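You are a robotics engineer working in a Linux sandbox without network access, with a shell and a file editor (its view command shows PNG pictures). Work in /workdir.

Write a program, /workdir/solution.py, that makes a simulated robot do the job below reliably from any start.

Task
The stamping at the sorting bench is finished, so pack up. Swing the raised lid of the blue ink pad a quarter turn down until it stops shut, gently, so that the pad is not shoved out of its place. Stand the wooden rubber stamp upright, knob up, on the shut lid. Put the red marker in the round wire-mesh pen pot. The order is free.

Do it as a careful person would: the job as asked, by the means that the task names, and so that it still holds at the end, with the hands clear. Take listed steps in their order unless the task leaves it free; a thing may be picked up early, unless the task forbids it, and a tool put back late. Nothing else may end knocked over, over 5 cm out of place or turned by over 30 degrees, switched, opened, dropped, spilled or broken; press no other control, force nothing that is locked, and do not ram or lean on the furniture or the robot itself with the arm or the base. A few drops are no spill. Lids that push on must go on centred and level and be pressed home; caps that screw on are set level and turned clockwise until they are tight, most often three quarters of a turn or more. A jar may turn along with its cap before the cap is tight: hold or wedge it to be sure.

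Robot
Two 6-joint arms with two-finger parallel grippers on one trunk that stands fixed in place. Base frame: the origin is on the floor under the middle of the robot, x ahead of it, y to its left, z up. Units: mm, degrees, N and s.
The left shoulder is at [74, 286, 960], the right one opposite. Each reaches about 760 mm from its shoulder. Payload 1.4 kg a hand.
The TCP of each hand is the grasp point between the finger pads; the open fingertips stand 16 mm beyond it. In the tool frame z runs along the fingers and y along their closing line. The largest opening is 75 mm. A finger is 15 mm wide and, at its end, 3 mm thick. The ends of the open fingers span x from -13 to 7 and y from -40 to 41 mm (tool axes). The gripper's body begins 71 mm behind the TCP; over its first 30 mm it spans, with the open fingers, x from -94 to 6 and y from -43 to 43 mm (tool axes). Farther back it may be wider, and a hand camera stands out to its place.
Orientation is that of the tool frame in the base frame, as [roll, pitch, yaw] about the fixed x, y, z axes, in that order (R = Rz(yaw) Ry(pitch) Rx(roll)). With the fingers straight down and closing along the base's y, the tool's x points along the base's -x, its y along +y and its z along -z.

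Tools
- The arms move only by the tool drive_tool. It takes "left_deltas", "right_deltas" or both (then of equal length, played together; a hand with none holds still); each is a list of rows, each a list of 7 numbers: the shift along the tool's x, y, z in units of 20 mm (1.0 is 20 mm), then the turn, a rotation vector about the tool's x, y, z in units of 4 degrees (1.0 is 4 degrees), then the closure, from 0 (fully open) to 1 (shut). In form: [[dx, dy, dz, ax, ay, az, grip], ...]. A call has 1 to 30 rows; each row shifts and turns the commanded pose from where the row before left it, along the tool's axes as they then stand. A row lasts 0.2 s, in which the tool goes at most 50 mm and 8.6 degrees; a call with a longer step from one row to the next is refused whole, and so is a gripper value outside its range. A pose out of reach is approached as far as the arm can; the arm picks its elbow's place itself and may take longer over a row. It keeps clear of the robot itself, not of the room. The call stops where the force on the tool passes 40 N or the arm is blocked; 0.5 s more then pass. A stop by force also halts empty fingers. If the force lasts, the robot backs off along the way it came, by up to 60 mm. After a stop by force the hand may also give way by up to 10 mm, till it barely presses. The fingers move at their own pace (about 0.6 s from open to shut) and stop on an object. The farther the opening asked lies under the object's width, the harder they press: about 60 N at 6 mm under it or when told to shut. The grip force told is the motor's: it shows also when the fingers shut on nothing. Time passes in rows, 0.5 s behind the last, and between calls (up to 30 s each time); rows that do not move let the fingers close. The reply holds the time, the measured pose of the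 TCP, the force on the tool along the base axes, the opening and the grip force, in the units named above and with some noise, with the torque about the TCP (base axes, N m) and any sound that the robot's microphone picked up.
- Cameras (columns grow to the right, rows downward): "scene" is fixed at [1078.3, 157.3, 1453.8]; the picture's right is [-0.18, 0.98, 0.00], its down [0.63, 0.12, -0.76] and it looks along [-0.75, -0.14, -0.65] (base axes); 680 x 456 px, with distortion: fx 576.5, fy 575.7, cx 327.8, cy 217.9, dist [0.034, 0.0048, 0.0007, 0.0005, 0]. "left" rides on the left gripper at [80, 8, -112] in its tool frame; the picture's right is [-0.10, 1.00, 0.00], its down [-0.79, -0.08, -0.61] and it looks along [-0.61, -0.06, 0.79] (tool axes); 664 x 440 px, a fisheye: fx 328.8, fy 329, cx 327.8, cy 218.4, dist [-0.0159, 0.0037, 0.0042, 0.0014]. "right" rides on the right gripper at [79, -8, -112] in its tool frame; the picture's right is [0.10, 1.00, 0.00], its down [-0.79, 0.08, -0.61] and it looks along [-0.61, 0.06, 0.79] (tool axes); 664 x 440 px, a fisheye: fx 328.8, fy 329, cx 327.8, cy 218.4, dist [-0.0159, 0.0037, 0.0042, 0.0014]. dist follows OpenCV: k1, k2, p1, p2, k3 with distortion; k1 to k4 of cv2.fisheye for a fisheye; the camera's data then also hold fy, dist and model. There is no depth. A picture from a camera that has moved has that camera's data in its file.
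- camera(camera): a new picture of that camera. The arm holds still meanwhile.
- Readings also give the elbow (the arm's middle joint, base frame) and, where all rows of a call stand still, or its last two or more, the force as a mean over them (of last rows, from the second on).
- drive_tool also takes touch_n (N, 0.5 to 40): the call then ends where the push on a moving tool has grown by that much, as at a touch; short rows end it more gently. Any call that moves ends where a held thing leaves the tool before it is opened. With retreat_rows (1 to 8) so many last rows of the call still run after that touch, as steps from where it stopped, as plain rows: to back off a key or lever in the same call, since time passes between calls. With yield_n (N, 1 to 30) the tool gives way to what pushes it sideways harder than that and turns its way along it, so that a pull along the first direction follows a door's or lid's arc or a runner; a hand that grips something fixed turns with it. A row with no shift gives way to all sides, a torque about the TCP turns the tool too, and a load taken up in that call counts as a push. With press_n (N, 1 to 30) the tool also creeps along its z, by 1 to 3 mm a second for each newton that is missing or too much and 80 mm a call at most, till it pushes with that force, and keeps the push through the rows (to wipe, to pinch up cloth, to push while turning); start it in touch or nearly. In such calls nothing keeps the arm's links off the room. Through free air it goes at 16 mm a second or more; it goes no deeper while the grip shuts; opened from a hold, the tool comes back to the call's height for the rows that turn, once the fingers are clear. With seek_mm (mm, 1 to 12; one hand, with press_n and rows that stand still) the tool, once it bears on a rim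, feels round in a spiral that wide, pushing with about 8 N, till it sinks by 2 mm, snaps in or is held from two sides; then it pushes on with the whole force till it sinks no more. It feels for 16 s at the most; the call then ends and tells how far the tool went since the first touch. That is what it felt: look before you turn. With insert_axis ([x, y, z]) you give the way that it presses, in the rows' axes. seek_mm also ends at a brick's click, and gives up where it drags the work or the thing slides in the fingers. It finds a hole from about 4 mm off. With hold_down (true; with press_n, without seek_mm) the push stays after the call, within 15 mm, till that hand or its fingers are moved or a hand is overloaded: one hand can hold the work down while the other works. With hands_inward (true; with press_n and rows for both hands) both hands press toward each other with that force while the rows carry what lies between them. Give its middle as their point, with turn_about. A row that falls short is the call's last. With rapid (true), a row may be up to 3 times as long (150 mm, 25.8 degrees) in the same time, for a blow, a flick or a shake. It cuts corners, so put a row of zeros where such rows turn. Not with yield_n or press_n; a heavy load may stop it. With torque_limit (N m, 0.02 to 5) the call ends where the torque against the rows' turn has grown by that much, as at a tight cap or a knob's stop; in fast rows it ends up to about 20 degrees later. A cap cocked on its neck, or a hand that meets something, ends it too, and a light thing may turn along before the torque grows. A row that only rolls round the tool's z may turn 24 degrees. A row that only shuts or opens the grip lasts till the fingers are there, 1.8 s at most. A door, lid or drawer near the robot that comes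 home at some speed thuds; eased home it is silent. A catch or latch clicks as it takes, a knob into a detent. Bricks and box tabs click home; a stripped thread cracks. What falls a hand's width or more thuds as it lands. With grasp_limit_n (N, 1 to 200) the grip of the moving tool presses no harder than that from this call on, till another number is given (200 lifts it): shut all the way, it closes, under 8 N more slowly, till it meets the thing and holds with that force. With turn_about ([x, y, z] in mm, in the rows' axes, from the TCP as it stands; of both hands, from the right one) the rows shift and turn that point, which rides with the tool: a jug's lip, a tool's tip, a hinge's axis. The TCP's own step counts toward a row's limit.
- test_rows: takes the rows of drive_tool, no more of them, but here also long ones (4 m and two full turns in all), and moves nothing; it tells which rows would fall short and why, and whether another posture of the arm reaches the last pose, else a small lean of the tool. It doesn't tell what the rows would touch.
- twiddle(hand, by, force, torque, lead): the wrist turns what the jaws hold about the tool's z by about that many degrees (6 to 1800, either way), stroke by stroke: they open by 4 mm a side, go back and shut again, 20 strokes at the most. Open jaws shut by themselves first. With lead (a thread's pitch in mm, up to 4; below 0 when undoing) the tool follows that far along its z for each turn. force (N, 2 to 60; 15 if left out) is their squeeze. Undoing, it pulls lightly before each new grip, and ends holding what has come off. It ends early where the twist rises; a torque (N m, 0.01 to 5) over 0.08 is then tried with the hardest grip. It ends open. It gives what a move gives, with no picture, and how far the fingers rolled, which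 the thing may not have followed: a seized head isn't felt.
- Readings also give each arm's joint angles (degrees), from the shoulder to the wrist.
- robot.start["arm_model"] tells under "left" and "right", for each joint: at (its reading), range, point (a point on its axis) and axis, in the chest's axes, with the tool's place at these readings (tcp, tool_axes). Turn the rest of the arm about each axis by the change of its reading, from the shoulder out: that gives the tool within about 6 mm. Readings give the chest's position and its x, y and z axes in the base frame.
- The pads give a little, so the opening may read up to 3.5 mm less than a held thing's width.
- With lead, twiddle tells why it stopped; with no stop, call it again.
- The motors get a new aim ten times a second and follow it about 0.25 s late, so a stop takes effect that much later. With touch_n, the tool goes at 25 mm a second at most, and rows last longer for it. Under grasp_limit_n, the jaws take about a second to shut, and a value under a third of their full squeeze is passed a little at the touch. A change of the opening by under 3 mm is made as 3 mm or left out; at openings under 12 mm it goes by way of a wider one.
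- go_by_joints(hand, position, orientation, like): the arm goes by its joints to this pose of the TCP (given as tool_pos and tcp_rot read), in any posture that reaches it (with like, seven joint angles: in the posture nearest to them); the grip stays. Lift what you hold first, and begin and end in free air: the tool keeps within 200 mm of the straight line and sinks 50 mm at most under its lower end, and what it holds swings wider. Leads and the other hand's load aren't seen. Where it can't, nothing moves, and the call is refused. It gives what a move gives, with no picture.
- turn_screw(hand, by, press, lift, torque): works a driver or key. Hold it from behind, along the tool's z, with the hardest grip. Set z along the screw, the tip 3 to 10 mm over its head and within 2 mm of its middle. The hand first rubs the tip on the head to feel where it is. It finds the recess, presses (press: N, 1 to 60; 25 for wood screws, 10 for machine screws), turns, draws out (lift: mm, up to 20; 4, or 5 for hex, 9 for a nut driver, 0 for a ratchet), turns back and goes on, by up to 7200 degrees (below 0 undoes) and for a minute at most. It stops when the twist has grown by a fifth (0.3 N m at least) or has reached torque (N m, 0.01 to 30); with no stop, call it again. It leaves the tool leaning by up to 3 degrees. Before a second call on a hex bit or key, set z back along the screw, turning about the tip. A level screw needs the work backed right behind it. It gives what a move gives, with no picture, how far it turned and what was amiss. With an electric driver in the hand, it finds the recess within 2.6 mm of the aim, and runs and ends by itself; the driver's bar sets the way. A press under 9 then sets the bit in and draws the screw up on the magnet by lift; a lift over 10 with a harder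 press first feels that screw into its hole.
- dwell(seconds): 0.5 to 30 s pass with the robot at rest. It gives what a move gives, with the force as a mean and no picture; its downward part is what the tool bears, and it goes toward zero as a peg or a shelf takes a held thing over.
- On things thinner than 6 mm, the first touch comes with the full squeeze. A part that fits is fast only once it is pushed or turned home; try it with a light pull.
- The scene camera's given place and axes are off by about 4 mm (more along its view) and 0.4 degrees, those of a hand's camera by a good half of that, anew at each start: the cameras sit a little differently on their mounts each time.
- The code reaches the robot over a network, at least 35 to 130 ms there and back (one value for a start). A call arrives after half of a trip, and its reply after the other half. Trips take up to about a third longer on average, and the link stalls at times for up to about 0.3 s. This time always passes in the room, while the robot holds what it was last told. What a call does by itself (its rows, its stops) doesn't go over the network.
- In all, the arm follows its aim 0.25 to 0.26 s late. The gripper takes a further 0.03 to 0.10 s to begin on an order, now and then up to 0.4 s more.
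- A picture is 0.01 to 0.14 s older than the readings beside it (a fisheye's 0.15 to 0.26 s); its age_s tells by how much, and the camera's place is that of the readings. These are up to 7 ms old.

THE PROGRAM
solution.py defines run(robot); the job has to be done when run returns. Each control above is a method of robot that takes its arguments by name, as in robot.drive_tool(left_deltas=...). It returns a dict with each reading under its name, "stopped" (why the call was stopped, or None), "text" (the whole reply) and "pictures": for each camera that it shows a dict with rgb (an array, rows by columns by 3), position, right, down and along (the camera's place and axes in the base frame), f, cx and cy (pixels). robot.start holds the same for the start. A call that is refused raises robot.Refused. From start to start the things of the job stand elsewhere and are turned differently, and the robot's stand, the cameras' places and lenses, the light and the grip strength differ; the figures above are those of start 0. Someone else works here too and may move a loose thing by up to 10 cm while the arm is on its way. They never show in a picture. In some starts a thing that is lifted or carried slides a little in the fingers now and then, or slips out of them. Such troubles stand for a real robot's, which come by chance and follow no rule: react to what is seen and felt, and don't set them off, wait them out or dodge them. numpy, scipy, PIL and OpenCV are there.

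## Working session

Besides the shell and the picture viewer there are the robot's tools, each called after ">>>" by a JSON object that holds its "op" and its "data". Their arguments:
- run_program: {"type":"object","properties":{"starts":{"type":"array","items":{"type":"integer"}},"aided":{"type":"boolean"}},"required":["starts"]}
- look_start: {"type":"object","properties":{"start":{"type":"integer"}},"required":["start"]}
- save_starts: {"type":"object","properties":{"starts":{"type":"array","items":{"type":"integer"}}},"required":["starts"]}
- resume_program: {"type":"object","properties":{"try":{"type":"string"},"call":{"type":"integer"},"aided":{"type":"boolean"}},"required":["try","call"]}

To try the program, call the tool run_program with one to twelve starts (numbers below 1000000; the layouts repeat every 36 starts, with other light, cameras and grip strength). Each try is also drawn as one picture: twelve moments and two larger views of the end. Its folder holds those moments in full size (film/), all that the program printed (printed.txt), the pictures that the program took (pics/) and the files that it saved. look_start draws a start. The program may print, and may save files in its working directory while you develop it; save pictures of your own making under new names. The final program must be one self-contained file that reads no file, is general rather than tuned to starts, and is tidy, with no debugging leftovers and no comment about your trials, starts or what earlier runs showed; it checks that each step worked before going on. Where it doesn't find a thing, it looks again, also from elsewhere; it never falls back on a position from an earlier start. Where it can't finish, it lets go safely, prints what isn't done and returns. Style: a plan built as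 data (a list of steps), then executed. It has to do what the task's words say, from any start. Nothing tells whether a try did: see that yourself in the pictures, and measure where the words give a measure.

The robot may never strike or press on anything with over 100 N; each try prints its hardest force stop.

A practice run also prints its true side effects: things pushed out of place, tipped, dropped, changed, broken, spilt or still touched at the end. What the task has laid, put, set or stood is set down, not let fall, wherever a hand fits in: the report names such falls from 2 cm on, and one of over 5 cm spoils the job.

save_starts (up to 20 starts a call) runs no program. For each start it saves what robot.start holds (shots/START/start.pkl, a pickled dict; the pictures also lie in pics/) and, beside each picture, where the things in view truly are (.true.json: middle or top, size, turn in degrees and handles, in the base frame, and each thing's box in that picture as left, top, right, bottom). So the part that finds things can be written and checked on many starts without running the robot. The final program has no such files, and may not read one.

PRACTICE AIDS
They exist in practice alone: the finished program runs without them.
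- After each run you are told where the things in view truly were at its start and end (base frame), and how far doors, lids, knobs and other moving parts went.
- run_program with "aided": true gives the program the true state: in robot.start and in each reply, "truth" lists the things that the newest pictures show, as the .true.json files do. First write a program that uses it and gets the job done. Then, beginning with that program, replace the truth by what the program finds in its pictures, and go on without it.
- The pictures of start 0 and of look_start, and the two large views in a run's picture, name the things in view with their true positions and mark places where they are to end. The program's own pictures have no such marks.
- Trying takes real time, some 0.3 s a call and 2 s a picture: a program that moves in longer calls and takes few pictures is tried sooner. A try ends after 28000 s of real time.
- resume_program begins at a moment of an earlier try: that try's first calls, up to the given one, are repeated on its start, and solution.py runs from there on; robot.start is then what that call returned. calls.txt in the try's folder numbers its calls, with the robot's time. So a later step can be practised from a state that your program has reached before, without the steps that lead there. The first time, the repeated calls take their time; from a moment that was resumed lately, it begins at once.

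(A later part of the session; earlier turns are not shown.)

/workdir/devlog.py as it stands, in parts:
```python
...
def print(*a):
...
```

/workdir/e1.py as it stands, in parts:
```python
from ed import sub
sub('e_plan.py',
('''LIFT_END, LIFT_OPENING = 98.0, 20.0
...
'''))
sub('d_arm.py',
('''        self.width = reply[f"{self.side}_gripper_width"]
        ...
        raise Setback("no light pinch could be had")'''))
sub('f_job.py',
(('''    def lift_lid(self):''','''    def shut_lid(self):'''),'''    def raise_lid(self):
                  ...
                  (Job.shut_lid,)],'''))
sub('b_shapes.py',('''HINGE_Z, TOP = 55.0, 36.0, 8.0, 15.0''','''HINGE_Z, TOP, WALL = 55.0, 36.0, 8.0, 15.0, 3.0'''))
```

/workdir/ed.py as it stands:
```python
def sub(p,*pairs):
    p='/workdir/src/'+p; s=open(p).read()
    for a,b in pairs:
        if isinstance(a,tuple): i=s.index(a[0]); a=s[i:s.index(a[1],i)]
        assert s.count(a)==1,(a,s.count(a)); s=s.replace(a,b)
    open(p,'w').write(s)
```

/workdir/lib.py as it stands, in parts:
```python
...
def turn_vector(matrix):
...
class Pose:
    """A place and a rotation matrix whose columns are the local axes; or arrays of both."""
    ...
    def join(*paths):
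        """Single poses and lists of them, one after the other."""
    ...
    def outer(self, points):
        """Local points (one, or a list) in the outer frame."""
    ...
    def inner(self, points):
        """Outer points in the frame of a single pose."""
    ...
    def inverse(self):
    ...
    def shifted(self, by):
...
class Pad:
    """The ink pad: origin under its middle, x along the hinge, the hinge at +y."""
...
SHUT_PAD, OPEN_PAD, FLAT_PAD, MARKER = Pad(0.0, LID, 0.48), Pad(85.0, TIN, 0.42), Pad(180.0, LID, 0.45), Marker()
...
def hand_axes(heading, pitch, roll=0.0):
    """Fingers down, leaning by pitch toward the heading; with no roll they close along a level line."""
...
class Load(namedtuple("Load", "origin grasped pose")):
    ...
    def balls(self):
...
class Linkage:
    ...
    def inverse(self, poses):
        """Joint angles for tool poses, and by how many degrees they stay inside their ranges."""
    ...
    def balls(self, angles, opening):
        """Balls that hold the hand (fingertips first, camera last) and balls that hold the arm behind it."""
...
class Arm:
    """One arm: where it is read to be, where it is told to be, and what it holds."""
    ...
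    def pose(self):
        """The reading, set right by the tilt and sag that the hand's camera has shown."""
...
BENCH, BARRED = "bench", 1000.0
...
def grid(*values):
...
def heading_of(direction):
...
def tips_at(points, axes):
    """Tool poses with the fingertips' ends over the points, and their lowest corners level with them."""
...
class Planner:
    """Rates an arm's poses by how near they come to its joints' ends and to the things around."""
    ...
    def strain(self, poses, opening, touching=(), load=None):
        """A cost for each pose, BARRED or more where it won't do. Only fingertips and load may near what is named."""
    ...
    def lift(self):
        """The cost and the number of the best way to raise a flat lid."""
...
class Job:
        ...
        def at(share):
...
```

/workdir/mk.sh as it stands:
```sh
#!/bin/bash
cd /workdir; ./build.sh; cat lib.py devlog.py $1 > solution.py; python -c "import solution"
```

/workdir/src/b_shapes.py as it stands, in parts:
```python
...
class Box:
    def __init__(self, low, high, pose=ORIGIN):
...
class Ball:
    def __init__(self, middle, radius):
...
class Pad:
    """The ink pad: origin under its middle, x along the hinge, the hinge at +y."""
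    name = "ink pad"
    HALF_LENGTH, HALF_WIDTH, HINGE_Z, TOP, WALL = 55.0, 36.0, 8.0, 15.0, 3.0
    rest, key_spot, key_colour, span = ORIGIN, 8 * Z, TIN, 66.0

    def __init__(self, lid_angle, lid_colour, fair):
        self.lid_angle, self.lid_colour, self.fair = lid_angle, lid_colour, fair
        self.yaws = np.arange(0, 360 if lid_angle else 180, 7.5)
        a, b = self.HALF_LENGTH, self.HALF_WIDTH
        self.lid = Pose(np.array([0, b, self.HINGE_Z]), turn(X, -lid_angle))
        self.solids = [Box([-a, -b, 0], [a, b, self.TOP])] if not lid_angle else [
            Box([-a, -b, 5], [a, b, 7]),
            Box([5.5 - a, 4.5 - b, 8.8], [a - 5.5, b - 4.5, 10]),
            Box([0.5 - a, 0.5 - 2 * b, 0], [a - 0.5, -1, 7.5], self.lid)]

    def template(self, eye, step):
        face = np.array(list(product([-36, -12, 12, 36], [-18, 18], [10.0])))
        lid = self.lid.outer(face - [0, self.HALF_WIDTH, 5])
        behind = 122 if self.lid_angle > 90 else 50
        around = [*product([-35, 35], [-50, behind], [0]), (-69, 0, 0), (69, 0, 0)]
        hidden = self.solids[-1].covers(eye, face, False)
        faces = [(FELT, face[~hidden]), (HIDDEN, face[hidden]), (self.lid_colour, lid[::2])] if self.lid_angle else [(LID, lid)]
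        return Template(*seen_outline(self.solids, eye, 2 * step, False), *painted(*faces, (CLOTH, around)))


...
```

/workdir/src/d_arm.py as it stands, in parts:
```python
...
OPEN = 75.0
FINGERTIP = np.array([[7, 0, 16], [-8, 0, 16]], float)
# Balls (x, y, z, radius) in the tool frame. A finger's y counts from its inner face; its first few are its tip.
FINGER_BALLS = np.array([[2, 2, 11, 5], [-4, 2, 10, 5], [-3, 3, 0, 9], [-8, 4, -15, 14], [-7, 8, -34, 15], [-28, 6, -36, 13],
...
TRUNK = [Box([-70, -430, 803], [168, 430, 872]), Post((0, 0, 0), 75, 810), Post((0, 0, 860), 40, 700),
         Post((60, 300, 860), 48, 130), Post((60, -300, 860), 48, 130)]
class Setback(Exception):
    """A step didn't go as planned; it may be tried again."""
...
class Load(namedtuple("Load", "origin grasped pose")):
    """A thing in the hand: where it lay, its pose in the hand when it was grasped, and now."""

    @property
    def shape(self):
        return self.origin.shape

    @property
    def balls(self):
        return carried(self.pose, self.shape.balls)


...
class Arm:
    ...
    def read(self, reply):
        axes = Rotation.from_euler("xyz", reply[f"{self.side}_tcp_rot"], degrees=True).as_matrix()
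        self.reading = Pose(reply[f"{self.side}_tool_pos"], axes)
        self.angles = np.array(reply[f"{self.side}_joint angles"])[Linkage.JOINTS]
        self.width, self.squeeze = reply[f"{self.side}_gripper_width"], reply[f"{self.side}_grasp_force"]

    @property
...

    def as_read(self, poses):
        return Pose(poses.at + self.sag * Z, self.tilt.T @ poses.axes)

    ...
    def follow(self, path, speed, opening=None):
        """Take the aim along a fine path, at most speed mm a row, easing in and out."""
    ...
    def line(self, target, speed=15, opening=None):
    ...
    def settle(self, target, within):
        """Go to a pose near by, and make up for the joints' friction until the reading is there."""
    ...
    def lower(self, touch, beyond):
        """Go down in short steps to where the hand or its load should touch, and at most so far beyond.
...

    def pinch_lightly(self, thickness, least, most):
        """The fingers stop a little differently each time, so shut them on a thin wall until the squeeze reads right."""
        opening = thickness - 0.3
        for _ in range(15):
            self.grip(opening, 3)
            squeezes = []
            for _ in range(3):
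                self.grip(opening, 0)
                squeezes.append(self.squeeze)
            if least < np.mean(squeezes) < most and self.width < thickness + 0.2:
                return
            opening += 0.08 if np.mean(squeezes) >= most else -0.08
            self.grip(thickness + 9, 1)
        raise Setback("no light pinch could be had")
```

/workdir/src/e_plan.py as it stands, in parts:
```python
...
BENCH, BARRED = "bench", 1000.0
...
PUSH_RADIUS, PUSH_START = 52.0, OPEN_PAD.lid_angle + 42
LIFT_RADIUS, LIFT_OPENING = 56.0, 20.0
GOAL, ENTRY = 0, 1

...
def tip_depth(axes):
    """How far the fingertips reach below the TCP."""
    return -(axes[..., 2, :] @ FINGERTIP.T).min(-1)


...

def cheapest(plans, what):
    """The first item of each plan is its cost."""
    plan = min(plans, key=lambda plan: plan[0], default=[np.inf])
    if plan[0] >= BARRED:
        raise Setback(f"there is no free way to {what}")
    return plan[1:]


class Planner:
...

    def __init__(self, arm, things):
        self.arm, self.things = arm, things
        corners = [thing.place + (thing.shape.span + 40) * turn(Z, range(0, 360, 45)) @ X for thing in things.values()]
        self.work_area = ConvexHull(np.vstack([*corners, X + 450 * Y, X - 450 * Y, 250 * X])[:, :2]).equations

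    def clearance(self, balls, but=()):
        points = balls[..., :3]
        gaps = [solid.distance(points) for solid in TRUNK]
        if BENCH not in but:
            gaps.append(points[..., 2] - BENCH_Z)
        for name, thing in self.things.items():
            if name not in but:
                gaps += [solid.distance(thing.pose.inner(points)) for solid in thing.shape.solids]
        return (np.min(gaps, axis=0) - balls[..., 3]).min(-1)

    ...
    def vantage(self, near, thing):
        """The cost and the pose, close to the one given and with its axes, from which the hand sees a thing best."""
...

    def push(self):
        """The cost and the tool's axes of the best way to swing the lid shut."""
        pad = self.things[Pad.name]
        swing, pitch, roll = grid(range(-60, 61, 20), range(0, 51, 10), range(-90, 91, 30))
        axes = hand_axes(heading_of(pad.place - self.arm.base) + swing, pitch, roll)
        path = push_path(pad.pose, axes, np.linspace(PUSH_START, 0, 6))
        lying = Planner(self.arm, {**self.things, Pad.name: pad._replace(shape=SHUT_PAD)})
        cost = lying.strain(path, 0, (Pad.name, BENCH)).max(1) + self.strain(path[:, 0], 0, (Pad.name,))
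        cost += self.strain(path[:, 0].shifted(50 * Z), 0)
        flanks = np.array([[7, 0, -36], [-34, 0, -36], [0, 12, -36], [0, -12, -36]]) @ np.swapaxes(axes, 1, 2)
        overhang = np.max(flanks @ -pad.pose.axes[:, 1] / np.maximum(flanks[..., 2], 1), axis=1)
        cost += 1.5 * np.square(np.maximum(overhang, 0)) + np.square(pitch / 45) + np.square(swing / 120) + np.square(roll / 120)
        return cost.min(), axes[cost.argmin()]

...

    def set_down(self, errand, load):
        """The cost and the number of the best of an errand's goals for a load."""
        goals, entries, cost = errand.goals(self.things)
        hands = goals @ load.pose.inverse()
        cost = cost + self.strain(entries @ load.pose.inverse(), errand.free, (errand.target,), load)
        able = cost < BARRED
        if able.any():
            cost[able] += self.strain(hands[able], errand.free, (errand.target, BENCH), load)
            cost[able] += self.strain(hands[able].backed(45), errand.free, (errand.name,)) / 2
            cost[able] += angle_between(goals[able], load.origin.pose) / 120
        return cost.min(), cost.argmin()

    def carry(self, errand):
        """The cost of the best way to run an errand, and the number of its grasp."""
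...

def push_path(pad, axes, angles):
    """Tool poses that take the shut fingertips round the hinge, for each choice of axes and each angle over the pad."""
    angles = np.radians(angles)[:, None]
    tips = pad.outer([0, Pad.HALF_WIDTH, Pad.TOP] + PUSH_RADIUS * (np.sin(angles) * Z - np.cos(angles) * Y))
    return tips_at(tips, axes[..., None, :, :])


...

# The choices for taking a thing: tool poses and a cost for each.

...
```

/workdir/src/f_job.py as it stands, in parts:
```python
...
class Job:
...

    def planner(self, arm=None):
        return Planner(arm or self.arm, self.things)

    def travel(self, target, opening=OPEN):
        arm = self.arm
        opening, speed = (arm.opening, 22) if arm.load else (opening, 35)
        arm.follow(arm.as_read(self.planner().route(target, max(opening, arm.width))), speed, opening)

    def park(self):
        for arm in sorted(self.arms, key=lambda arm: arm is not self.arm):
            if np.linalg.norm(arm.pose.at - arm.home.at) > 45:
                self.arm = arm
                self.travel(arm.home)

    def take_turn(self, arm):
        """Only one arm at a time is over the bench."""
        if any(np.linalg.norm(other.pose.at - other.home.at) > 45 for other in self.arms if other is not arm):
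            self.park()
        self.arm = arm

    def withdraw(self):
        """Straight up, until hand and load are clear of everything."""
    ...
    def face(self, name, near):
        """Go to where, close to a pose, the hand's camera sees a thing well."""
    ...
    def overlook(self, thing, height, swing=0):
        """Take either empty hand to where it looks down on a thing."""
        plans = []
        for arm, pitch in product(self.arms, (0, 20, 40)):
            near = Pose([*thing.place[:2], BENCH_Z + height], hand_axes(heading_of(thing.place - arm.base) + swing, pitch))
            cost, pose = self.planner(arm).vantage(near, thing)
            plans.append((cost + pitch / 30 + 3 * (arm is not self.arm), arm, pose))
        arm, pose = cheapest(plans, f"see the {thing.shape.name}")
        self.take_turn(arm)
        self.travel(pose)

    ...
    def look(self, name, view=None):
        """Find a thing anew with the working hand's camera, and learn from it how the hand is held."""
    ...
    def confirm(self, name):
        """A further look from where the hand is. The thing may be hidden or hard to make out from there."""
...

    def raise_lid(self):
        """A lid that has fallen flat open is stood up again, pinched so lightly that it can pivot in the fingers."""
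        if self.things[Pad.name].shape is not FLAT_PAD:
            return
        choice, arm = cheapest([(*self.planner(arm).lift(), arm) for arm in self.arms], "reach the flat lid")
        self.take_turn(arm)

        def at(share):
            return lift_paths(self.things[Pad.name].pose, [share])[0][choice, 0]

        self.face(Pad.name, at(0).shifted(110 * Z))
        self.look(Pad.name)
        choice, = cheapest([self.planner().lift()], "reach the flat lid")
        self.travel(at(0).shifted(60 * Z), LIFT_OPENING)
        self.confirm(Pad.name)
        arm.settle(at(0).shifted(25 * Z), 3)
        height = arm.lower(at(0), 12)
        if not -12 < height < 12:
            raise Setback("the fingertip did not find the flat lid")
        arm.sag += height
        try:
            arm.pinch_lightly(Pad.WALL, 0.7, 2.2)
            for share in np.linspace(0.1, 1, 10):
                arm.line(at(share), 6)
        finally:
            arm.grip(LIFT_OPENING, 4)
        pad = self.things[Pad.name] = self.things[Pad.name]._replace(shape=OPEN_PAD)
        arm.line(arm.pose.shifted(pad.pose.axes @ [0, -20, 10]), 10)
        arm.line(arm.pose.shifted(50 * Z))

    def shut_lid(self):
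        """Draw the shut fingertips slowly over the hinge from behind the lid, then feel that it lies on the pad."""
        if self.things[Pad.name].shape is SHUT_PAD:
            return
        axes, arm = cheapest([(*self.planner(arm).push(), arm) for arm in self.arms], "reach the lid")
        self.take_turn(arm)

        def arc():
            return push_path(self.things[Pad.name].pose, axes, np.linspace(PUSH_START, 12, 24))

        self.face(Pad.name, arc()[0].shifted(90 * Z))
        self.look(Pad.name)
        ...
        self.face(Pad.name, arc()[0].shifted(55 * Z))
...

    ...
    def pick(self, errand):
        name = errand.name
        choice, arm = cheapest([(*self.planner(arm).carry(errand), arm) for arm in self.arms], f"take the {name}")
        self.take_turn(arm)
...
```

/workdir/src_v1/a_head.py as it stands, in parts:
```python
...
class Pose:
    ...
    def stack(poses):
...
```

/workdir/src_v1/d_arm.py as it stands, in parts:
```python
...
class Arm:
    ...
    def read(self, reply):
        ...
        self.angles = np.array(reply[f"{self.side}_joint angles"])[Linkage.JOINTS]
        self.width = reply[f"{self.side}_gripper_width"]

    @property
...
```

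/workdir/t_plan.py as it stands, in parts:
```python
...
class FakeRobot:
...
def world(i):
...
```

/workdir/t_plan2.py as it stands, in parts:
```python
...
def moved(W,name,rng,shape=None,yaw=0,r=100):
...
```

```bash
cd /workdir; cat t_lift.py; cat t_plan.py | head -30; cat v/bench_pad_w6.txt; cat t_ease.py | head -50
```

```text
from t_plan2 import *
import lib
G=np.array(grid((-1, 1), (-90, 90), range(-40, 1, 10), range(15, 61, 5))).T
def one(i):
    r=FakeRobot(i); W0=world(i); rng=np.random.default_rng(i); out=[]
    A=[Arm(r,h) for h in ('left','right')]
    W0[Pad.name]=W0[Pad.name]._replace(shape=FLAT_PAD)
    for k in range(8):
        for _ in range(50):
            W=moved(W0,Pad.name,rng,yaw=15); d=W0[Pad.name].pose.inner(W[Pad.name].pose.at)
            if d[1]<-25: break
        c,p=min((Planner(a,W).lift() for a in A),key=lambda x:x[0])
        out.append((c,*W[Pad.name].pose.at[:2],turn_vector(W[Pad.name].pose.axes)[2],*G[p]))
    return out
if __name__=='__main__':
    with mp.Pool(2) as p: R=np.array(p.map(one,range(36)))
    c=R[:,:,0]; print(f'median {np.median(c):.1f} >10: {np.mean(c>10):.2f} barred {np.mean(c>=1000):.2f}',np.flatnonzero((c>=1000).any(1)))
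    np.set_printoptions(suppress=True,linewidth=200)
    for i in range(36):
        if c[i].max()>10: print(i,np.minimum(c[i],999).round().astype(int),R[i,c[i].argmax(),1:].round().astype(int))
from dev import *
import multiprocessing as mp
class FakeRobot:
    def __init__(s,i): s.start=pickle.load(open(f'shots/{i}/start.pkl','rb'))
def world(i):
    T=truth(i); return Things({s.name:Sighting(s,true_pose(T,s)) for s in [OPEN_PAD,STAMP,MARKER,POT]})
def desc(a,p):
    q,sl=a.linkage.inverse(p); return f"{q.round().astype(int).tolist()} tilt {np.degrees(np.arccos(-p.axes[2,2])):.0f}".replace(', ',',')
def one(i):
    r=FakeRobot(i); W=world(i); s=f'{i}: '; t0=time.time()
    A=[Arm(r,h) for h in ('left','right')]
    s+='push '+' '.join(f'{Planner(a,W).push()[0]:.1f}' for a in A)
    W[Pad.name]=W[Pad.name]._replace(shape=SHUT_PAD)
    for E in (MARKER_TO_POT,STAMP_TO_LID):
        P=[(*Planner(a,W).carry(E),a) for a in A]
        s+=' | '+E.name[-6:]+' '+' '.join(f'{p[0]:.1f}' for p in P)
        c,g,a=min(P,key=lambda p:p[0]); G=E.grasps(W[E.name].pose)[0][g]; h=G.inverse()@W[E.name].pose
        c,k=Planner(a,W).set_down(E,Load(W[E.name],h,h)); goals,_,gc=E.goals(W)
        s+=f' {desc(a,G)} > {desc(a,goals[k]@h.inverse())} gc{gc[k]:.1f}'
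        if E is MARKER_TO_POT: del W[E.name]; W[Pot.name]=W[Pot.name]._replace(shape=FULL_POT)
    return s+f' {time.time()-t0:.1f}s'
if __name__=='__main__':
    with mp.Pool(2) as p:
        for s in p.imap(one,eval(sys.argv[1])): print(s,flush=True)
from t_plan import *
# for each layout: the greatest lean of the tool toward the hinge with the fingers closing across the hinge
for i in range(36):
    r=FakeRobot(i); W=world(i); pad=W[Pad.name].pose; out=[]
    for h in ('left','right'):
        a=Arm(r,h); P=Planner(a,{**W,Pad.name:W[Pad.name]._replace(shape=SHUT_PAD)})
        phi,side,psi,flip=grid(range(-40,41,4),range(-50,51,10),[-30,-15,0,15,30],[0,180])
        axes=pad.axes@turn(X,phi)@turn(Y,side)@np.diag([-1.,1,-1])@turn(Z,psi+flip)
        sg=np.where(flip==0,-1,1)
        c=0
        for d,z,op in [(20,58,30),(55,20,60),(78,18,60)]:
            tip=pad.outer([0,36-d,z]); at=tip-(axes@np.stack([0*sg,sg*op/2,16+0*sg],-1)[...,None])[...,0]
            c=np.maximum(c,P.strain(Pose(at,axes),op,(Pad.name,BENCH)))
        ok=c<6
        out.append(int(phi[ok].max()) if ok.any() else None)
    b=np.array([60,-300]); d=pad.at[:2]-b
    print(i,'r',int(np.linalg.norm(d)),'hinge bearing',int((np.degrees(np.arctan2(pad.axes[1,1],pad.axes[0,1])-np.arctan2(d[1],d[0]))+180)%360-180),out,flush=True)
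```

```bash
cd /workdir; export OMP_NUM_THREADS=1 OPENBLAS_NUM_THREADS=1; cat t_plan2.py | head -20; cat > t_two.py <<'EOF'
from t_plan2 import *
import lib
class P2(Planner):
    others=None
    def clearance(s,balls,but=()):
        g=super().clearance(balls,but)
        if s.others is None: return g
        d=np.linalg.norm(balls[...,None,:3]-s.others[:,:3],axis=-1)-s.others[:,3]
        return np.minimum(g,(d.min(-1)-balls[...,3]).min(-1)-8)
def scoop_path(pad,axes,x,e,r=72.):
    e=np.radians(e); tips=np.stack(np.broadcast_arrays(x[:,None],36+r*np.cos(e),8+r*np.sin(e)),-1)
    return tips_at(pad.outer(tips.reshape(-1,3)).reshape(tips.shape),axes[:,None])
def two(A,B,W,lim=0.5):
    pad=W[Pad.name]; L={**W,Pad.name:pad._replace(shape=SHUT_PAD)}
    swing,pitch,roll,x=grid(range(-80,81,20),range(-10,61,10),range(-90,91,30),[-30,0,30])
    axes=hand_axes(heading_of(pad.place-A.base)+swing,pitch,roll)
    flanks=np.array([[7,0,-36],[-26,0,-36],[0,12,-36],[0,-12,-36]])@np.swapaxes(axes,1,2)
    over=np.max(flanks@-pad.pose.axes[:,1]/np.maximum(flanks[...,2],1),axis=1)
    ok=over<lim; axes,x,over=axes[ok],x[ok],over[ok]
    path=scoop_path(pad.pose,axes,x,np.array([-6,30,65,100]))
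    cost=Planner(A,L).strain(path,0,(Pad.name,BENCH)).max(1)+10*np.maximum(over,0)**2+abs(x)/30
    if cost.min()>=1000: return 2000,0
    swing,pitch,roll,bx=grid(range(-60,61,20),range(0,71,10),range(-90,91,45),[-35,0,35])
    ax=hand_axes(heading_of(pad.place-B.base)+swing,pitch,roll)
    holds=tips_at(pad.pose.outer(np.outer(bx,X)+[0,-20,10]),ax)
    c0=Planner(B,{**W,Pad.name:pad._replace(shape=OPEN_PAD)}).strain(holds,0,(Pad.name,BENCH))+abs(bx)/30
    if c0.min()>=1000: return 3000,0
    best=(1500,0)
    J=np.argsort(c0)[:100]; 
    for n,i in enumerate(np.argsort(cost)[:40:4]):
        if cost[i]>=min(1000,best[0]): break
        p=P2(B,W); p.others=np.concatenate(A.linkage.balls(A.linkage.inverse(path[i])[0],0),1).reshape(-1,4)
        c=cost[i]+c0[J]+p.strain(holds[J],0,(Pad.name,BENCH))
        best=min(best,(c.min(),over[i]))
    return best
def one(i):
    r=FakeRobot(i); W0=world(i); rng=np.random.default_rng(i); out=[]
    A=[Arm(r,h) for h in ('left','right')]
    W0[Pad.name]=W0[Pad.name]._replace(shape=FLAT_PAD)
    for k in range(4):
        for _ in range(50):
            W=moved(W0,Pad.name,rng,yaw=15); d=W0[Pad.name].pose.inner(W[Pad.name].pose.at)
            if d[1]<-25: break
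        c=min(Planner(a,W).lift()[0] for a in A)
        h=[two(A[0],A[1],W),two(A[1],A[0],W)]
        out.append((c,*min(h),*W[Pad.name].pose.at[:2],turn_vector(W[Pad.name].pose.axes)[2]))
    return out
if __name__=='__main__':
    with mp.Pool(2) as p: R=np.array(p.map(one,range(36)))
    np.set_printoptions(suppress=True,linewidth=200)
    p,h=R[:,:,0],R[:,:,1]; print('pinch',np.mean(p<1000),'two',np.mean(h<1000),np.mean(h<25),'either',np.mean((p<1000)|(h<1000)),'A fails',np.mean(h==2000),'B fails',np.mean(h==3000))
    for i in range(36): print(i,np.minimum(p[i],999).round().astype(int),np.minimum(h[i],9999).round().astype(int),R[i,:,2].round(1),R[i,h[i].argmax(),3:].round().astype(int))
EOF
time python t_two.py; cat v/bench_pad_w6.txt
```

```text
from t_plan import *
def free(W,name):
    s=W[name]; pts=s.pose.outer(s.shape.template(s.pose.inner(np.array([400,0,1500.])),6).points)
    return all(min(sol.distance(o.pose.inner(pts)).min() for sol in o.shape.solids)>10 for n,o in W.items() if n!=name)
def moved(W,name,rng,shape=None,yaw=0,r=100):
    for _ in range(99):
        s=W[name]; a=rng.uniform(0,360); d=turn(Z,a)@X*rng.uniform(0.3*r,r); p=s.place*[1,1,0]
        pose=Pose(p+d,turn(Z,rng.uniform(-yaw,yaw)))@s.pose.shifted(-p)
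        V=Things(W); V[name]=Sighting(shape or s.shape,pose@shape.rest if shape else pose)
        if free(V,name) and (V[name].place[0]>290 or s.place[0]<290): return V
    return W
def one(i):
    r=FakeRobot(i); W0=world(i); rng=np.random.default_rng(i); out={}
    A=[Arm(r,h) for h in ('left','right')]
    W1=Things(W0); W1[Pad.name]=W0[Pad.name]._replace(shape=SHUT_PAD)
    W2=Things(W1); del W2[Marker.name]; W2[Pot.name]=W2[Pot.name]._replace(shape=FULL_POT)
    best=lambda W,E: min(Planner(a,W).carry(E)[0] for a in A)
    for k in range(4):
        W=moved(W0,Pad.name,rng,yaw=20); out.setdefault('push',[]).append(min(Planner(a,W).push()[0] for a in A))
        out.setdefault('pot',[]).append(best(moved(W1,Pot.name,rng),MARKER_TO_POT))
pinch 0.5069444444444444 two 0.9375 0.9305555555555556 either 0.9722222222222222 A fails 0.0625 B fails 0.0
0 [999 999 999 999] [0 1 1 1] [-0.1 -0.   0.  -0. ] [ 518 -108   87]
1 [999   4   4   8] [2 1 2 2] [ 0.1 -0.2  0.   0.1] [ 572 -150   -8]
2 [999   2   2   3] [0 0 0 0] [-0.  -0.  -0.   0.1] [ 531  -32 -150]
3 [999 999 999 999] [0 0 0 0] [-0.  -0.2 -0.   0.1] [514 -59  71]
4 [999   2  15  15] [0 0 0 0] [-0.   0.  -0.1 -0. ] [ 496 -120  146]
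5 [999 999 999 999] [4 4 4 3] [-0.2 -0.1 -0.2 -0.2] [599 -96  95]
6 [5 3 2 2] [0 1 0 1] [0.2 0.1 0.1 0.2] [ 419  -91 -123]
7 [6 6 6 6] [0 0 1 0] [0.1 0.1 0.2 0.2] [390 -82 -99]
8 [7 1 3 6] [3 1 1 0] [-0.1 -0.1 -0.   0. ] [ 550 -295  -24]
9 [  4   2 999   2] [0 0 1 0] [-0.  -0.1  0.1 -0.2] [ 556 -166  -12]
10 [999 999 999 999] [12 30  9 10] [-0.5 -0.8 -0.3 -0.1] [ 681 -172   81]
11 [2 7 2 1] [0 0 1 0] [-0.4 -0.4 -0.3 -0.4] [ 523 -205   23]
12 [999 999 999 999] [1 1 9 1] [-0.3 -0.3 -0.1 -0.1] [695 -67 165]
13 [6 3 4 7] [  16    9   16 2000] [ 0.1 -0.   0.2  0. ] [ 277 -444  157]
14 [ 14   2 520 516] [4 3 7 2] [0.3 0.3 0.3 0.3] [ 614 -207 -172]
15 [2 3 3 3] [0 1 0 0] [-0.   0.   0.   0.1] [ 335 -351 -165]
16 [999 999 999 999] [1 3 0 1] [-0.3 -0.1 -0.2 -0.1] [ 648 -126  128]
17 [999 999 999 999] [1 1 1 1] [-0.1 -0.2 -0.1 -0. ] [ 517 -126   97]
18 [3 3 4 5] [0 2 2 0] [0.1 0.2 0.3 0.1] [ 376 -227  -98]
19 [2 6 2 4] [0 1 0 0] [-0.  -0.2 -0.  -0.1] [ 582 -181   -2]
20 [5 3 1 1] [2000 2000 2000 2000] [0. 0. 0. 0.] [ 219 -441  -45]
21 [999 999 999 999] [1 1 1 2] [-0.  -0.1 -0.2 -0.2] [627 -38 140]
22 [999   2   7   7] [3 3 4 3] [0.3 0.3 0.3 0.3] [ 452  -27 -141]
23 [999 999 999 999] [8 3 3 6] [0.4 0.4 0.5 0.4] [ 502 -303 -101]
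24 [999 999 999 999] [2 2 1 1] [ 0.  -0.1 -0.1 -0.3] [ 624 -147  -11]
25 [  4 999   1   4] [5 5 3 4] [0.4 0.4 0.3 0.3] [ 543  -98 -132]
26 [999   7  17  16] [1 4 1 1] [0.1 0.2 0.1 0. ] [ 487  -16 -158]
27 [999 999   6 999] [1 0 0 1] [-0.5 -0.4 -0.3 -0.4] [ 616 -164   33]
28 [999 999 999 999] [2000 2000 2000 2000] [0. 0. 0. 0.] [ 697 -328    3]
29 [999 999 999 999] [1 4 1 2] [-0.1 -0.   0.1 -0. ] [ 573 -237  121]
30 [508 999 999 999] [0 0 1 0] [-0.   0.  -0.1 -0.1] [ 579 -166  -19]
31 [  6 999   9 999] [3 6 4 6] [0.3 0.3 0.3 0.3] [ 514 -136 -110]
32 [999   1 509 999] [1 0 2 1] [-0.1 -0.2 -0.2 -0.1] [ 607 -180    0]
33 [  7 999 999   5] [0 0 0 0] [-0.2 -0.1 -0.1 -0.2] [443 -57 153]
34 [4 5 4 5] [1 0 0 0] [-0.1 -0.2 -0.  -0.2] [351  22 158]
35 [999 999 999 999] [1 0 0 0] [ 0.2 -0.  -0.1 -0.1] [585 -79 -21]
real	1m11.420s
user	1m0.815s
sys	0m7.405s
```

```bash
cd /workdir; export OMP_NUM_THREADS=1 OPENBLAS_NUM_THREADS=1; cat v/bench_pad_w6.txt; cp -r src src_v2; python - <<'EOF'
from ed import sub
sub('b_shapes.py',("HALF_LENGTH, HALF_WIDTH, HINGE_Z, TOP, WALL = 55.0, 36.0, 8.0, 15.0, 3.0","HALF_LENGTH, HALF_WIDTH, HINGE_Z, FELT_Z, TOP = 55.0, 36.0, 8.0, 10.0, 15.0"),
 ("Box([5.5 - a, 4.5 - b, 8.8], [a - 5.5, b - 4.5, 10])","Box([5.5 - a, 4.5 - b, 8.8], [a - 5.5, b - 4.5, self.FELT_Z])"),
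 ("[-18, 18], [10.0])","[-18, 18], [self.FELT_Z])"))
s=open('src/d_arm.py').read(); s=s[:s.index("\n    def pinch_lightly")]; open('src/d_arm.py','w').write(s)
sub('d_arm.py',("""        self.width, self.squeeze = reply[f"{self.side}_gripper_width"], reply[f"{self.side}_grasp_force"]
""","""        self.width = reply[f"{self.side}_gripper_width"]
"""),
("""    def as_read(self, poses):""","""    @property
    def parked(self):
        return np.linalg.norm(self.pose.at - self.home.at) < 45

    def as_read(self, poses):"""),
("""FINGERTIP = np.array([[7, 0, 16], [-8, 0, 16]], float)
""","""# The corners of the shut fingertips, and the ways in which the fingers' flanks run up from them.
FINGERTIP = np.array(list(product([7, -8], [3, -3], [16])), float)
FLANKS = np.array([[7, 0, -36], [-34, 0, -36], [0, 12, -36], [0, -12, -36]], float)
"""))
sub('e_plan.py',
("LIFT_RADIUS, LIFT_OPENING = 56.0, 20.0\n","LID_RADIUS, LIFT_START, LIFT_END, LIFT_PRESS = 2 * Pad.HALF_WIDTH, 186.0, 78.0, 15.0\n"),
("""    return -(axes[..., 2, :] @ FINGERTIP.T).min(-1)""","""    return -(axes[..., 2, :] @ (FINGERTIP * [1, 0, 1]).T).min(-1)"""),
("""def cheapest(plans, what):""",'''def stances(bearing):
    """The choices for the tool's axes where only the fingertips matter, and a cost for each."""
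    swing, pitch, roll = grid(range(-60, 61, 20), range(0, 61, 10), range(-90, 91, 30))
    return hand_axes(bearing + swing, pitch, roll), np.square(pitch / 45) + np.square(swing / 120) + np.square(roll / 120)


def cheapest(plans, what):'''),
("""    def __init__(self, arm, things):
        self.arm, self.things = arm, things
""","""    def __init__(self, arm, things, other_arm=()):
        self.arm, self.things = arm, things
        self.robot = TRUNK + [Ball(ball[:3], ball[3] + 8) for ball in other_arm]
"""),
("for solid in TRUNK]","for solid in self.robot]"),
(("    def push(self):","    def set_down(self"),'''    def without_lid(self):
        return Planner(self.arm, {**self.things, Pad.name: self.things[Pad.name]._replace(shape=SHUT_PAD)})

    def push(self):
        """The cost and the tool's axes of the best way to swing the lid shut."""
        pad = self.things[Pad.name]
        axes, cost = stances(heading_of(pad.place - self.arm.base))
        path = push_path(pad.pose, axes, np.linspace(PUSH_START, 0, 6))
        cost += self.without_lid().strain(path, 0, (Pad.name, BENCH)).max(1) + self.strain(path[:, 0], 0, (Pad.name,))
        cost += self.strain(path[:, 0].shifted(50 * Z), 0)
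        flanks = FLANKS @ np.swapaxes(axes, 1, 2)
        overhang = np.max(flanks @ -pad.pose.axes[:, 1] / np.maximum(flanks[..., 2], 1), axis=1)
        cost += 1.5 * np.square(np.maximum(overhang, 0))
        return cost.min(), axes[cost.argmin()]

    def hold(self):
        """The cost and the tool's axes of the best way to hold the pad down while its lid is raised."""
        pad = self.things[Pad.name]
        axes, cost = stances(heading_of(pad.place - self.arm.base))
        self.things = {**self.things, Pad.name: pad._replace(shape=OPEN_PAD)}
        cost += self.strain(hold_pose(pad.pose, axes), 0, (Pad.name, BENCH))
        return cost.min(), axes[cost.argmin()]

    def lift(self, holder):
        """The cost of the best way to raise a flat lid, the tool's axes for it, and those of the arm that holds the pad."""
        pad, linkage = self.things[Pad.name], self.arm.linkage
        axes, cost = stances(heading_of(pad.place - self.arm.base))
        paths = lift_path(pad.pose, axes, np.linspace(LIFT_START, LIFT_END, 4), LID_RADIUS)
        overhang = nose(axes, -pad.pose.axes[:, 1])[1]
        cost += self.without_lid().strain(paths, 0, (Pad.name, BENCH)).max(1) + 40 * np.square(overhang) + BARRED * (overhang > 0.6)
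        plans = [(np.inf, None, None)]
        for i in np.argsort(cost)[:24:4]:
            if cost[i] < BARRED:
                swept = np.concatenate(linkage.balls(linkage.inverse(paths[i])[0], 0), axis=1).reshape(-1, 4)
                hold_cost, hold_axes = Planner(holder, self.things, swept).hold()
                plans.append((cost[i] + hold_cost, axes[i], hold_axes))
        return min(plans, key=lambda plan: plan[0])

'''),
(("def push_path(pad","# The choices for taking a thing"),'''def round_hinge(pad, height, radius, angles):
    """Points on an arc about the hinge's line, at angles that count like the lid's."""
    angles = np.radians(angles)[:, None]
    return pad.outer([0, Pad.HALF_WIDTH, height] + radius * (np.sin(angles) * Z - np.cos(angles) * Y))


def push_path(pad, axes, angles):
    """Tool poses that take the shut fingertips over the back of the lid, for each choice of axes and each angle."""
    return tips_at(round_hinge(pad, Pad.TOP, PUSH_RADIUS, angles), axes[..., None, :, :])


def nose(axes, ahead):
    """The fingertips' corner that first meets a low wall ahead, from the TCP, and how steeply the fingers overhang it."""
    corners = FINGERTIP @ np.swapaxes(axes, -1, -2)
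    low = corners[..., 2] < corners[..., 2].min(-1, keepdims=True) + 5
    first = np.take_along_axis(corners, np.where(low, corners @ ahead, -np.inf).argmax(-1)[..., None, None], -2)
    rest = np.concatenate([corners, (FLANKS + 16 * Z) @ np.swapaxes(axes, -1, -2)], -2) - first
    return first[..., 0, :], np.max(rest @ ahead / np.maximum(rest[..., 2], 1), axis=-1)


def lift_path(pad, axes, angles, radius):
    """Tool poses that take that corner round the hinge, from the far wall of a flat lid."""
    axes = axes[..., None, :, :]
    corner = nose(axes, -pad.axes[:, 1])[0]
    return Pose(round_hinge(pad, Pad.HINGE_Z, radius, angles) - corner * [1, 1, 0] + tip_depth(axes)[..., None] * Z, axes)


def hold_pose(pad, axes):
    return tips_at(pad.outer([0, -18, Pad.FELT_Z]), axes)


'''))
sub('f_job.py',
(("    def planner(self, arm=None):","    def travel("),'''    def planner(self):
        """For the working arm, which also has to mind the other one unless that is parked."""
        others = [ball for arm in self.arms if arm is not self.arm and not arm.parked for ball in arm.balls()]
        return Planner(self.arm, self.things, others)

'''),
("""            if np.linalg.norm(arm.pose.at - arm.home.at) > 45:
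                self.arm = arm
                self.travel(arm.home)
""","""            if not arm.parked:
                self.arm = arm
                self.withdraw()
                self.travel(arm.home)
"""),
("""        if any(np.linalg.norm(other.pose.at - other.home.at) > 45 for other in self.arms if other is not arm):
""","""        if not all(other.parked for other in self.arms if other is not arm):
"""),
("cost, pose = self.planner(arm).vantage(near, thing)","cost, pose = Planner(arm, self.things).vantage(near, thing)"),
("(*self.planner(arm).push(), arm)","(*Planner(arm, self.things).push(), arm)"),
("(*self.planner(arm).carry(errand), arm)","(*Planner(arm, self.things).carry(errand), arm)"),
(("    def raise_lid(self):","    def shut_lid(self):"),'''    def raise_lid(self):
        """A lid that has fallen flat open offers no hold. One hand keeps the pad in its place
        while the other presses on the lid's far wall and carries it up by friction."""
        if self.things[Pad.name].shape is not FLAT_PAD:
            return
        plans = [(*Planner(lifter, self.things).lift(holder), lifter, holder) for lifter, holder in (self.arms, self.arms[::-1])]
        lift_axes, hold_axes, lifter, holder = cheapest(plans, "reach the flat lid")

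        def arc(radius):
            return lift_path(self.things[Pad.name].pose, lift_axes, np.linspace(LIFT_START, LIFT_END, 24), radius)

        self.take_turn(holder)
        self.touch_down(lambda: hold_pose(self.things[Pad.name].pose, hold_axes))
        holder.line(holder.pose.shifted(-24 * Z), 8)
        self.arm = lifter
        self.touch_down(lambda: arc(LID_RADIUS + 9)[0])
        path = lifter.as_read(arc(LID_RADIUS - LIFT_PRESS))
        lifter.follow(path[0], 4)
        lifter.follow(path, 5)
        self.things[Pad.name] = self.things[Pad.name]._replace(shape=OPEN_PAD)
        lifter.line(lifter.pose.shifted(60 * Z), 8)
        self.park()

    def touch_down(self, spot):
        """Set the shut fingertips down at a pose on or beside the pad, given anew after each look at it."""
        arm = self.arm
        self.face(Pad.name, spot().shifted(100 * Z))
        self.look(Pad.name)
        self.travel(spot().shifted(50 * Z), 0.0)
        self.confirm(Pad.name)
        arm.settle(spot().shifted(25 * Z), 3)
        height = arm.lower(spot(), 12)
        if not -12 < height < 12:
            raise Setback("the fingertips did not come down where they should")
        arm.sag += height

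'''))
EOF
./build.sh; cat > t_two.py <<'EOF'
from t_plan2 import *
def one(i):
    r=FakeRobot(i); W0=world(i); rng=np.random.default_rng(i); out=[]
    A=[Arm(r,h) for h in ('left','right')]
    W0[Pad.name]=W0[Pad.name]._replace(shape=FLAT_PAD)
    for k in range(3):
        for _ in range(50):
            W=moved(W0,Pad.name,rng,yaw=15); d=W0[Pad.name].pose.inner(W[Pad.name].pose.at)
            if d[1]<-25: break
        t=time.process_time()
        h=[Planner(a,W).lift(b) for a,b in (A,A[::-1])]; k=int(h[1][0]<h[0][0])
        out.append((min(h[k][0],9999),k,-1 if h[k][1] is None else nose(h[k][1],-W[Pad.name].pose.axes[:,1])[1],time.process_time()-t))
    return out
if __name__=='__main__':
    with mp.Pool(2) as p: R=np.array(p.map(one,range(36)))
    np.set_printoptions(suppress=True,linewidth=200)
    h=R[:,:,0]; print('two',np.mean(h<1000),np.mean(h<25),'time',R[...,3].max())
    print(' | '.join(f'{i} {h[i].round().astype(int).tolist()} {R[i,:,1].astype(int).tolist()} {R[i,:,2].max():.1f}'.replace(', ',',') for i in range(36)))
EOF
python t_two.py
```

```text
two 0.8796296296296297 0.8796296296296297 time 1.101215759
0 [2,3,3] [0,0,0] 0.1 | 1 [6,3,10] [0,0,0] 0.2 | 2 [2,2,1] [1,1,1] 0.1 | 3 [2,3,2] [0,0,0] 0.0 | 4 [1,2,1] [1,1,1] 0.0 | 5 [5,8,8] [1,0,1] 0.0 | 6 [2,3,2] [1,1,1] 0.1 | 7 [2,2,2] [1,1,1] 0.0 | 8 [9999,3,3] [0,0,0] 0.0 | 9 [2,2,3] [0,0,0] 0.0 | 10 [1012,9999,11] [0,0,0] 0.0 | 11 [2,2,2] [0,0,0] 0.0 | 12 [4,2,10] [1,1,1] 0.0 | 13 [1017,10,9999] [1,1,0] 0.1 | 14 [7,6,14] [1,1,1] 0.1 | 15 [2,3,2] [1,1,1] 0.1 | 16 [3,1013,2] [1,1,1] 0.0 | 17 [3,3,3] [1,1,1] 0.1 | 18 [2,4,6] [1,1,1] 0.1 | 19 [2,3,1] [0,0,0] 0.0 | 20 [9999,9999,9999] [0,0,0] -1.0 | 21 [4,8,6] [1,1,1] 0.0 | 22 [5,6,6] [1,1,1] 0.1 | 23 [13,6,6] [1,1,1] 0.3 | 24 [4,5,3] [0,0,0] 0.0 | 25 [8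,7,5] [1,1,1] 0.2 | 26 [3,5,3] [1,1,1] 0.1 | 27 [3,3,2] [0,0,0] 0.0 | 28 [9999,9999,9999] [0,0,0] -1.0 | 29 [5,1017,4] [1,0,1] 0.2 | 30 [2,2,3] [0,0,0] 0.0 | 31 [6,9,7] [1,1,1] 0.2 | 32 [4,1,5] [0,0,0] 0.0 | 33 [2,2,1] [1,1,1] 0.1 | 34 [3,2,2] [1,1,1] 0.0 | 35 [3,1,1] [0,0,0] 0.0
```

```bash
cd /workdir; ps aux | grep bench.py | head -3; cat v/bench_pad_w6.txt; ./mk.sh exp4.py
```

```text
(no output)
```

>>> {"op": "resume_program", "data": {"try": "011_start19", "call": 18, "aided": true}}

```text
start 19: the program ran to its end; ended at 135 s after 40 calls; force stops 0; side effects: none; picture: runs/027_start19/film.png
truly, at the start (base frame, mm): ink pad lid middle [500.0, -94.0, 764.0], turned to 85.0 degrees (shut 0.0, open 180.0); rubber stamp middle [351.0, -317.0, 759.0], turned 153.0 degrees; ink pad middle [500.0, -133.0, 726.0], turned 0.0 degrees; red marker middle [515.0, 55.0, 727.0], turned -90.0 degrees; pen pot middle [347.0, 146.0, 769.0], turned 17.0 degrees; marker cap middle [581.0, 55.0, 727.0], turned -90.0 degrees
truly, at the end (base frame, mm): ink pad lid middle [554.0, -103.0, 723.0], turned to 180.0 degrees (shut 0.0, open 180.0); rubber stamp middle [351.0, -317.0, 759.0], turned 153.0 degrees; ink pad middle [564.0, -175.0, 726.0], turned 7.0 degrees; red marker middle [515.0, 55.0, 727.0], turned -90.0 degrees; pen pot middle [347.0, 146.0, 769.0], turned 17.0 degrees
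truly, parts that move: ink pad lid turns from 0 (shut) to 180 (open) degrees: 85 at the start, 85 to 180 on the way, 180 at the end; large catalogue cover turns from 0 (shut) to 178 (open) degrees: -0 at the start, -0 to -0 on the way, -0 at the end
#40 t135 truth [([564.0, -175.0, 726.0], 7.0), ([554.0, -103.0, 723.0], 180.0)]
```

```bash
cd /workdir; export OMP_NUM_THREADS=1 OPENBLAS_NUM_THREADS=1; python show.py 27:19 moves; python show.py 27:19 finds
```

```text
4 62.6 r 17 touch_down/face/travel [520.5, -225.4, 850.5] lag [-2.6, -4.2, 4.9] 1.1 F [-8, 0, 0] w 75.1  
6 66.2 r 4 raise_lid/touch_down/travel [565.7, -196.7, 796.6] lag [1.5, -5.0, 5.5] 0.4 F [-2, 0, 0] w 0.0  
8 70.2 r 3 raise_lid/touch_down/settle [567.4, -195.4, 765.6] lag [0.8, -2.3, 5.2] 0.3 F [-8, -1, 1] w 0.0  
9 71.1 r 1 raise_lid/touch_down/settle [569.8, -199.6, 764.3] lag [2.6, -3.0, 4.2] 0.4 F [-1, 0, 0] w 0.0  
10 72.2 r 2 raise_lid/touch_down/lower [571.8, -200.1, 760.5] lag [5.5, -3.8, 8.4] 0.8 F [2, 0, 0] w 0.0  
11 73.2 r 2 raise_lid/touch_down/lower [570.9, -199.9, 752.6] lag [6.5, -4.2, 7.2] 0.8 F [0, 0, 3] w 0.0  
12 74.1 r 1 raise_lid/touch_down/lower [570.0, -199.8, 748.9] lag [7.1, -4.5, 7.6] 0.8 F [4, 1, 1] w 0.0  
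13 74.9 r 1 raise_lid/touch_down/lower [569.2, -198.0, 746.1] lag [7.3, -3.2, 7.8] 0.9 F [2, -1, 3] w 0.0  
14 75.8 r 1 raise_lid/touch_down/lower [569.3, -196.8, 746.0] lag [8.0, -1.5, 10.7] 1.1 F [-2, 0, 4] w 0.0  
15 76.6 r 1 raise_lid/touch_down/lower [569.9, -198.0, 746.1] lag [9.3, -1.6, 13.8] 1.2 F [0, 0, 4] w 0.0  
16 77.5 r 1 raise_lid/touch_down/lower [570.1, -197.5, 745.6] lag [10.4, -0.6, 16.3] 1.6 F [4, -1, 4] w 0.0  
17 78.8 r 3 raise_lid/touch_down/lower [570.2, -197.4, 746.3] lag [10.5, -0.5, 3.7] 1.7 F [8, 1, -1] w 0.0  
18 80.2 r 4 raise_lid [572.5, -195.6, 745.0] lag [12.8, 1.3, 26.4] 2.6 F [0, -1, 6] w 0.0  
19 87.0 l 30 touch_down/face/travel [414.8, 138.6, 893.5] lag [-0.3, 5.5, 0.5] 0.8 F [-6, 4, 0] w 75.1  
20 91.1 l 17 touch_down/face/travel [506.0, -41.1, 836.7] lag [2.8, 4.9, 4.9] 1.3 F [-2, 3, 1] w 75.1  
22 94.5 l 3 raise_lid/touch_down/travel [538.6, -43.4, 795.0] lag [-1.5, 2.2, 5.6] 0.4 F [0, -1, 1] w 0.0  
24 97.5 l 3 raise_lid/touch_down/settle [544.6, -48.2, 762.6] lag [-2.0, 3.2, 5.6] 0.6 F [-4, 3, 3] w 0.0  
25 98.5 l 2 raise_lid/touch_down/lower [544.8, -48.3, 752.4] lag [-2.2, 2.9, 3.4] 0.6 F [-4, 3, 2] w 0.0  
26 99.4 l 1 raise_lid/touch_down/lower [546.1, -48.7, 746.9] lag [-1.3, 2.2, 3.0] 0.5 F [-4, 3, 2] w 0.0  
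27 100.2 l 1 raise_lid/touch_down/lower [547.0, -49.0, 744.7] lag [-0.1, 1.5, 4.0] 0.5 F [-7, 4, 4] w 0.0  
28 101.1 l 1 raise_lid/touch_down/lower [548.1, -49.8, 745.4] lag [1.8, 0.0, 7.7] 0.7 F [-2, 1, 3] w 0.0  
29 101.9 l 1 raise_lid/touch_down/lower [548.7, -50.1, 744.6] lag [3.7, -1.3, 9.9] 1.0 F [-2, 0, 4] w 0.0  
30 102.8 l 1 raise_lid/touch_down/lower [549.0, -50.4, 744.8] lag [5.5, -2.7, 13.1] 1.6 F [2, -3, 1] w 0.0  
31 103.7 l 1 raise_lid/touch_down/lower [548.8, -50.2, 744.2] lag [6.8, -3.9, 15.5] 2.0 F [-1, -1, 4] w 0.0  
32 104.9 l 3 raise_lid/touch_down/lower [547.4, -48.9, 745.6] lag [5.4, -2.6, 4.4] 1.8 F [4, -4, -3] w 0.0  
33 107.4 l 9 raise_lid [554.3, -62.7, 752.3] lag [4.5, 8.5, 5.6] 1.1 F [-6, 5, 4] w 0.0  
34 113.6 l 28 raise_lid [565.5, -135.9, 815.7] lag [3.4, 2.8, 7.3] 1.0 F [-6, 7, 1] w 0.0  
35 116.3 l 10 raise_lid [562.9, -134.4, 853.2] lag [0.8, 4.3, -15.2] 1.1 F [0, 1, -2] w 0.0  
36 123.1 l 30 raise_lid/park/travel [350.2, 286.5, 968.1] lag [2.9, 1.3, -2.4] 0.7 F [1, 0, 0] w 75.1  
37 127.3 l 18 raise_lid/park/travel [232.8, 507.0, 1031.4] lag [-0.7, 0.3, -1.0] 0.4 F [0, -2, -3] w 75.1  
38 130.6 r 13 raise_lid/park/withdraw [557.7, -199.3, 822.4] lag [-2.0, -2.4, -8.2] 1.3 F [-7, 0, -1] w 0.0  
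39 135.1 r 19 raise_lid/park/travel [233.6, -506.5, 1014.9] lag [0.1, 0.4, -5.1] 0.9 F [1, 2, -2] w 75.1  
5 right touch_down/look again FLAT_PAD share 1.0 -> ('FLAT_PAD', [566, -168, 728], 1.77, 'tilt', 2.6, 'sag', -4.6) off 11 {'FLAT_PAD': 1.77} 
7 right touch_down/confirm again FLAT_PAD share 0.88 -> ('FLAT_PAD', [569, -175, 728], 1.6, 'tilt', 3.1, 'sag', -0.7) off 9 {'FLAT_PAD': 1.6} 
21 left touch_down/look again FLAT_PAD share 0.97 -> ('FLAT_PAD', [565, -175, 728], 1.66, 'tilt', 4.2, 'sag', 7.6) off 5 {'FLAT_PAD': 1.66} 
23 left touch_down/confirm again FLAT_PAD share 0.68 -> ('FLAT_PAD', [570, -177, 728], 1.4, 'tilt', 1.2, 'sag', -2.1) off 6 {'FLAT_PAD': 1.4} 
```

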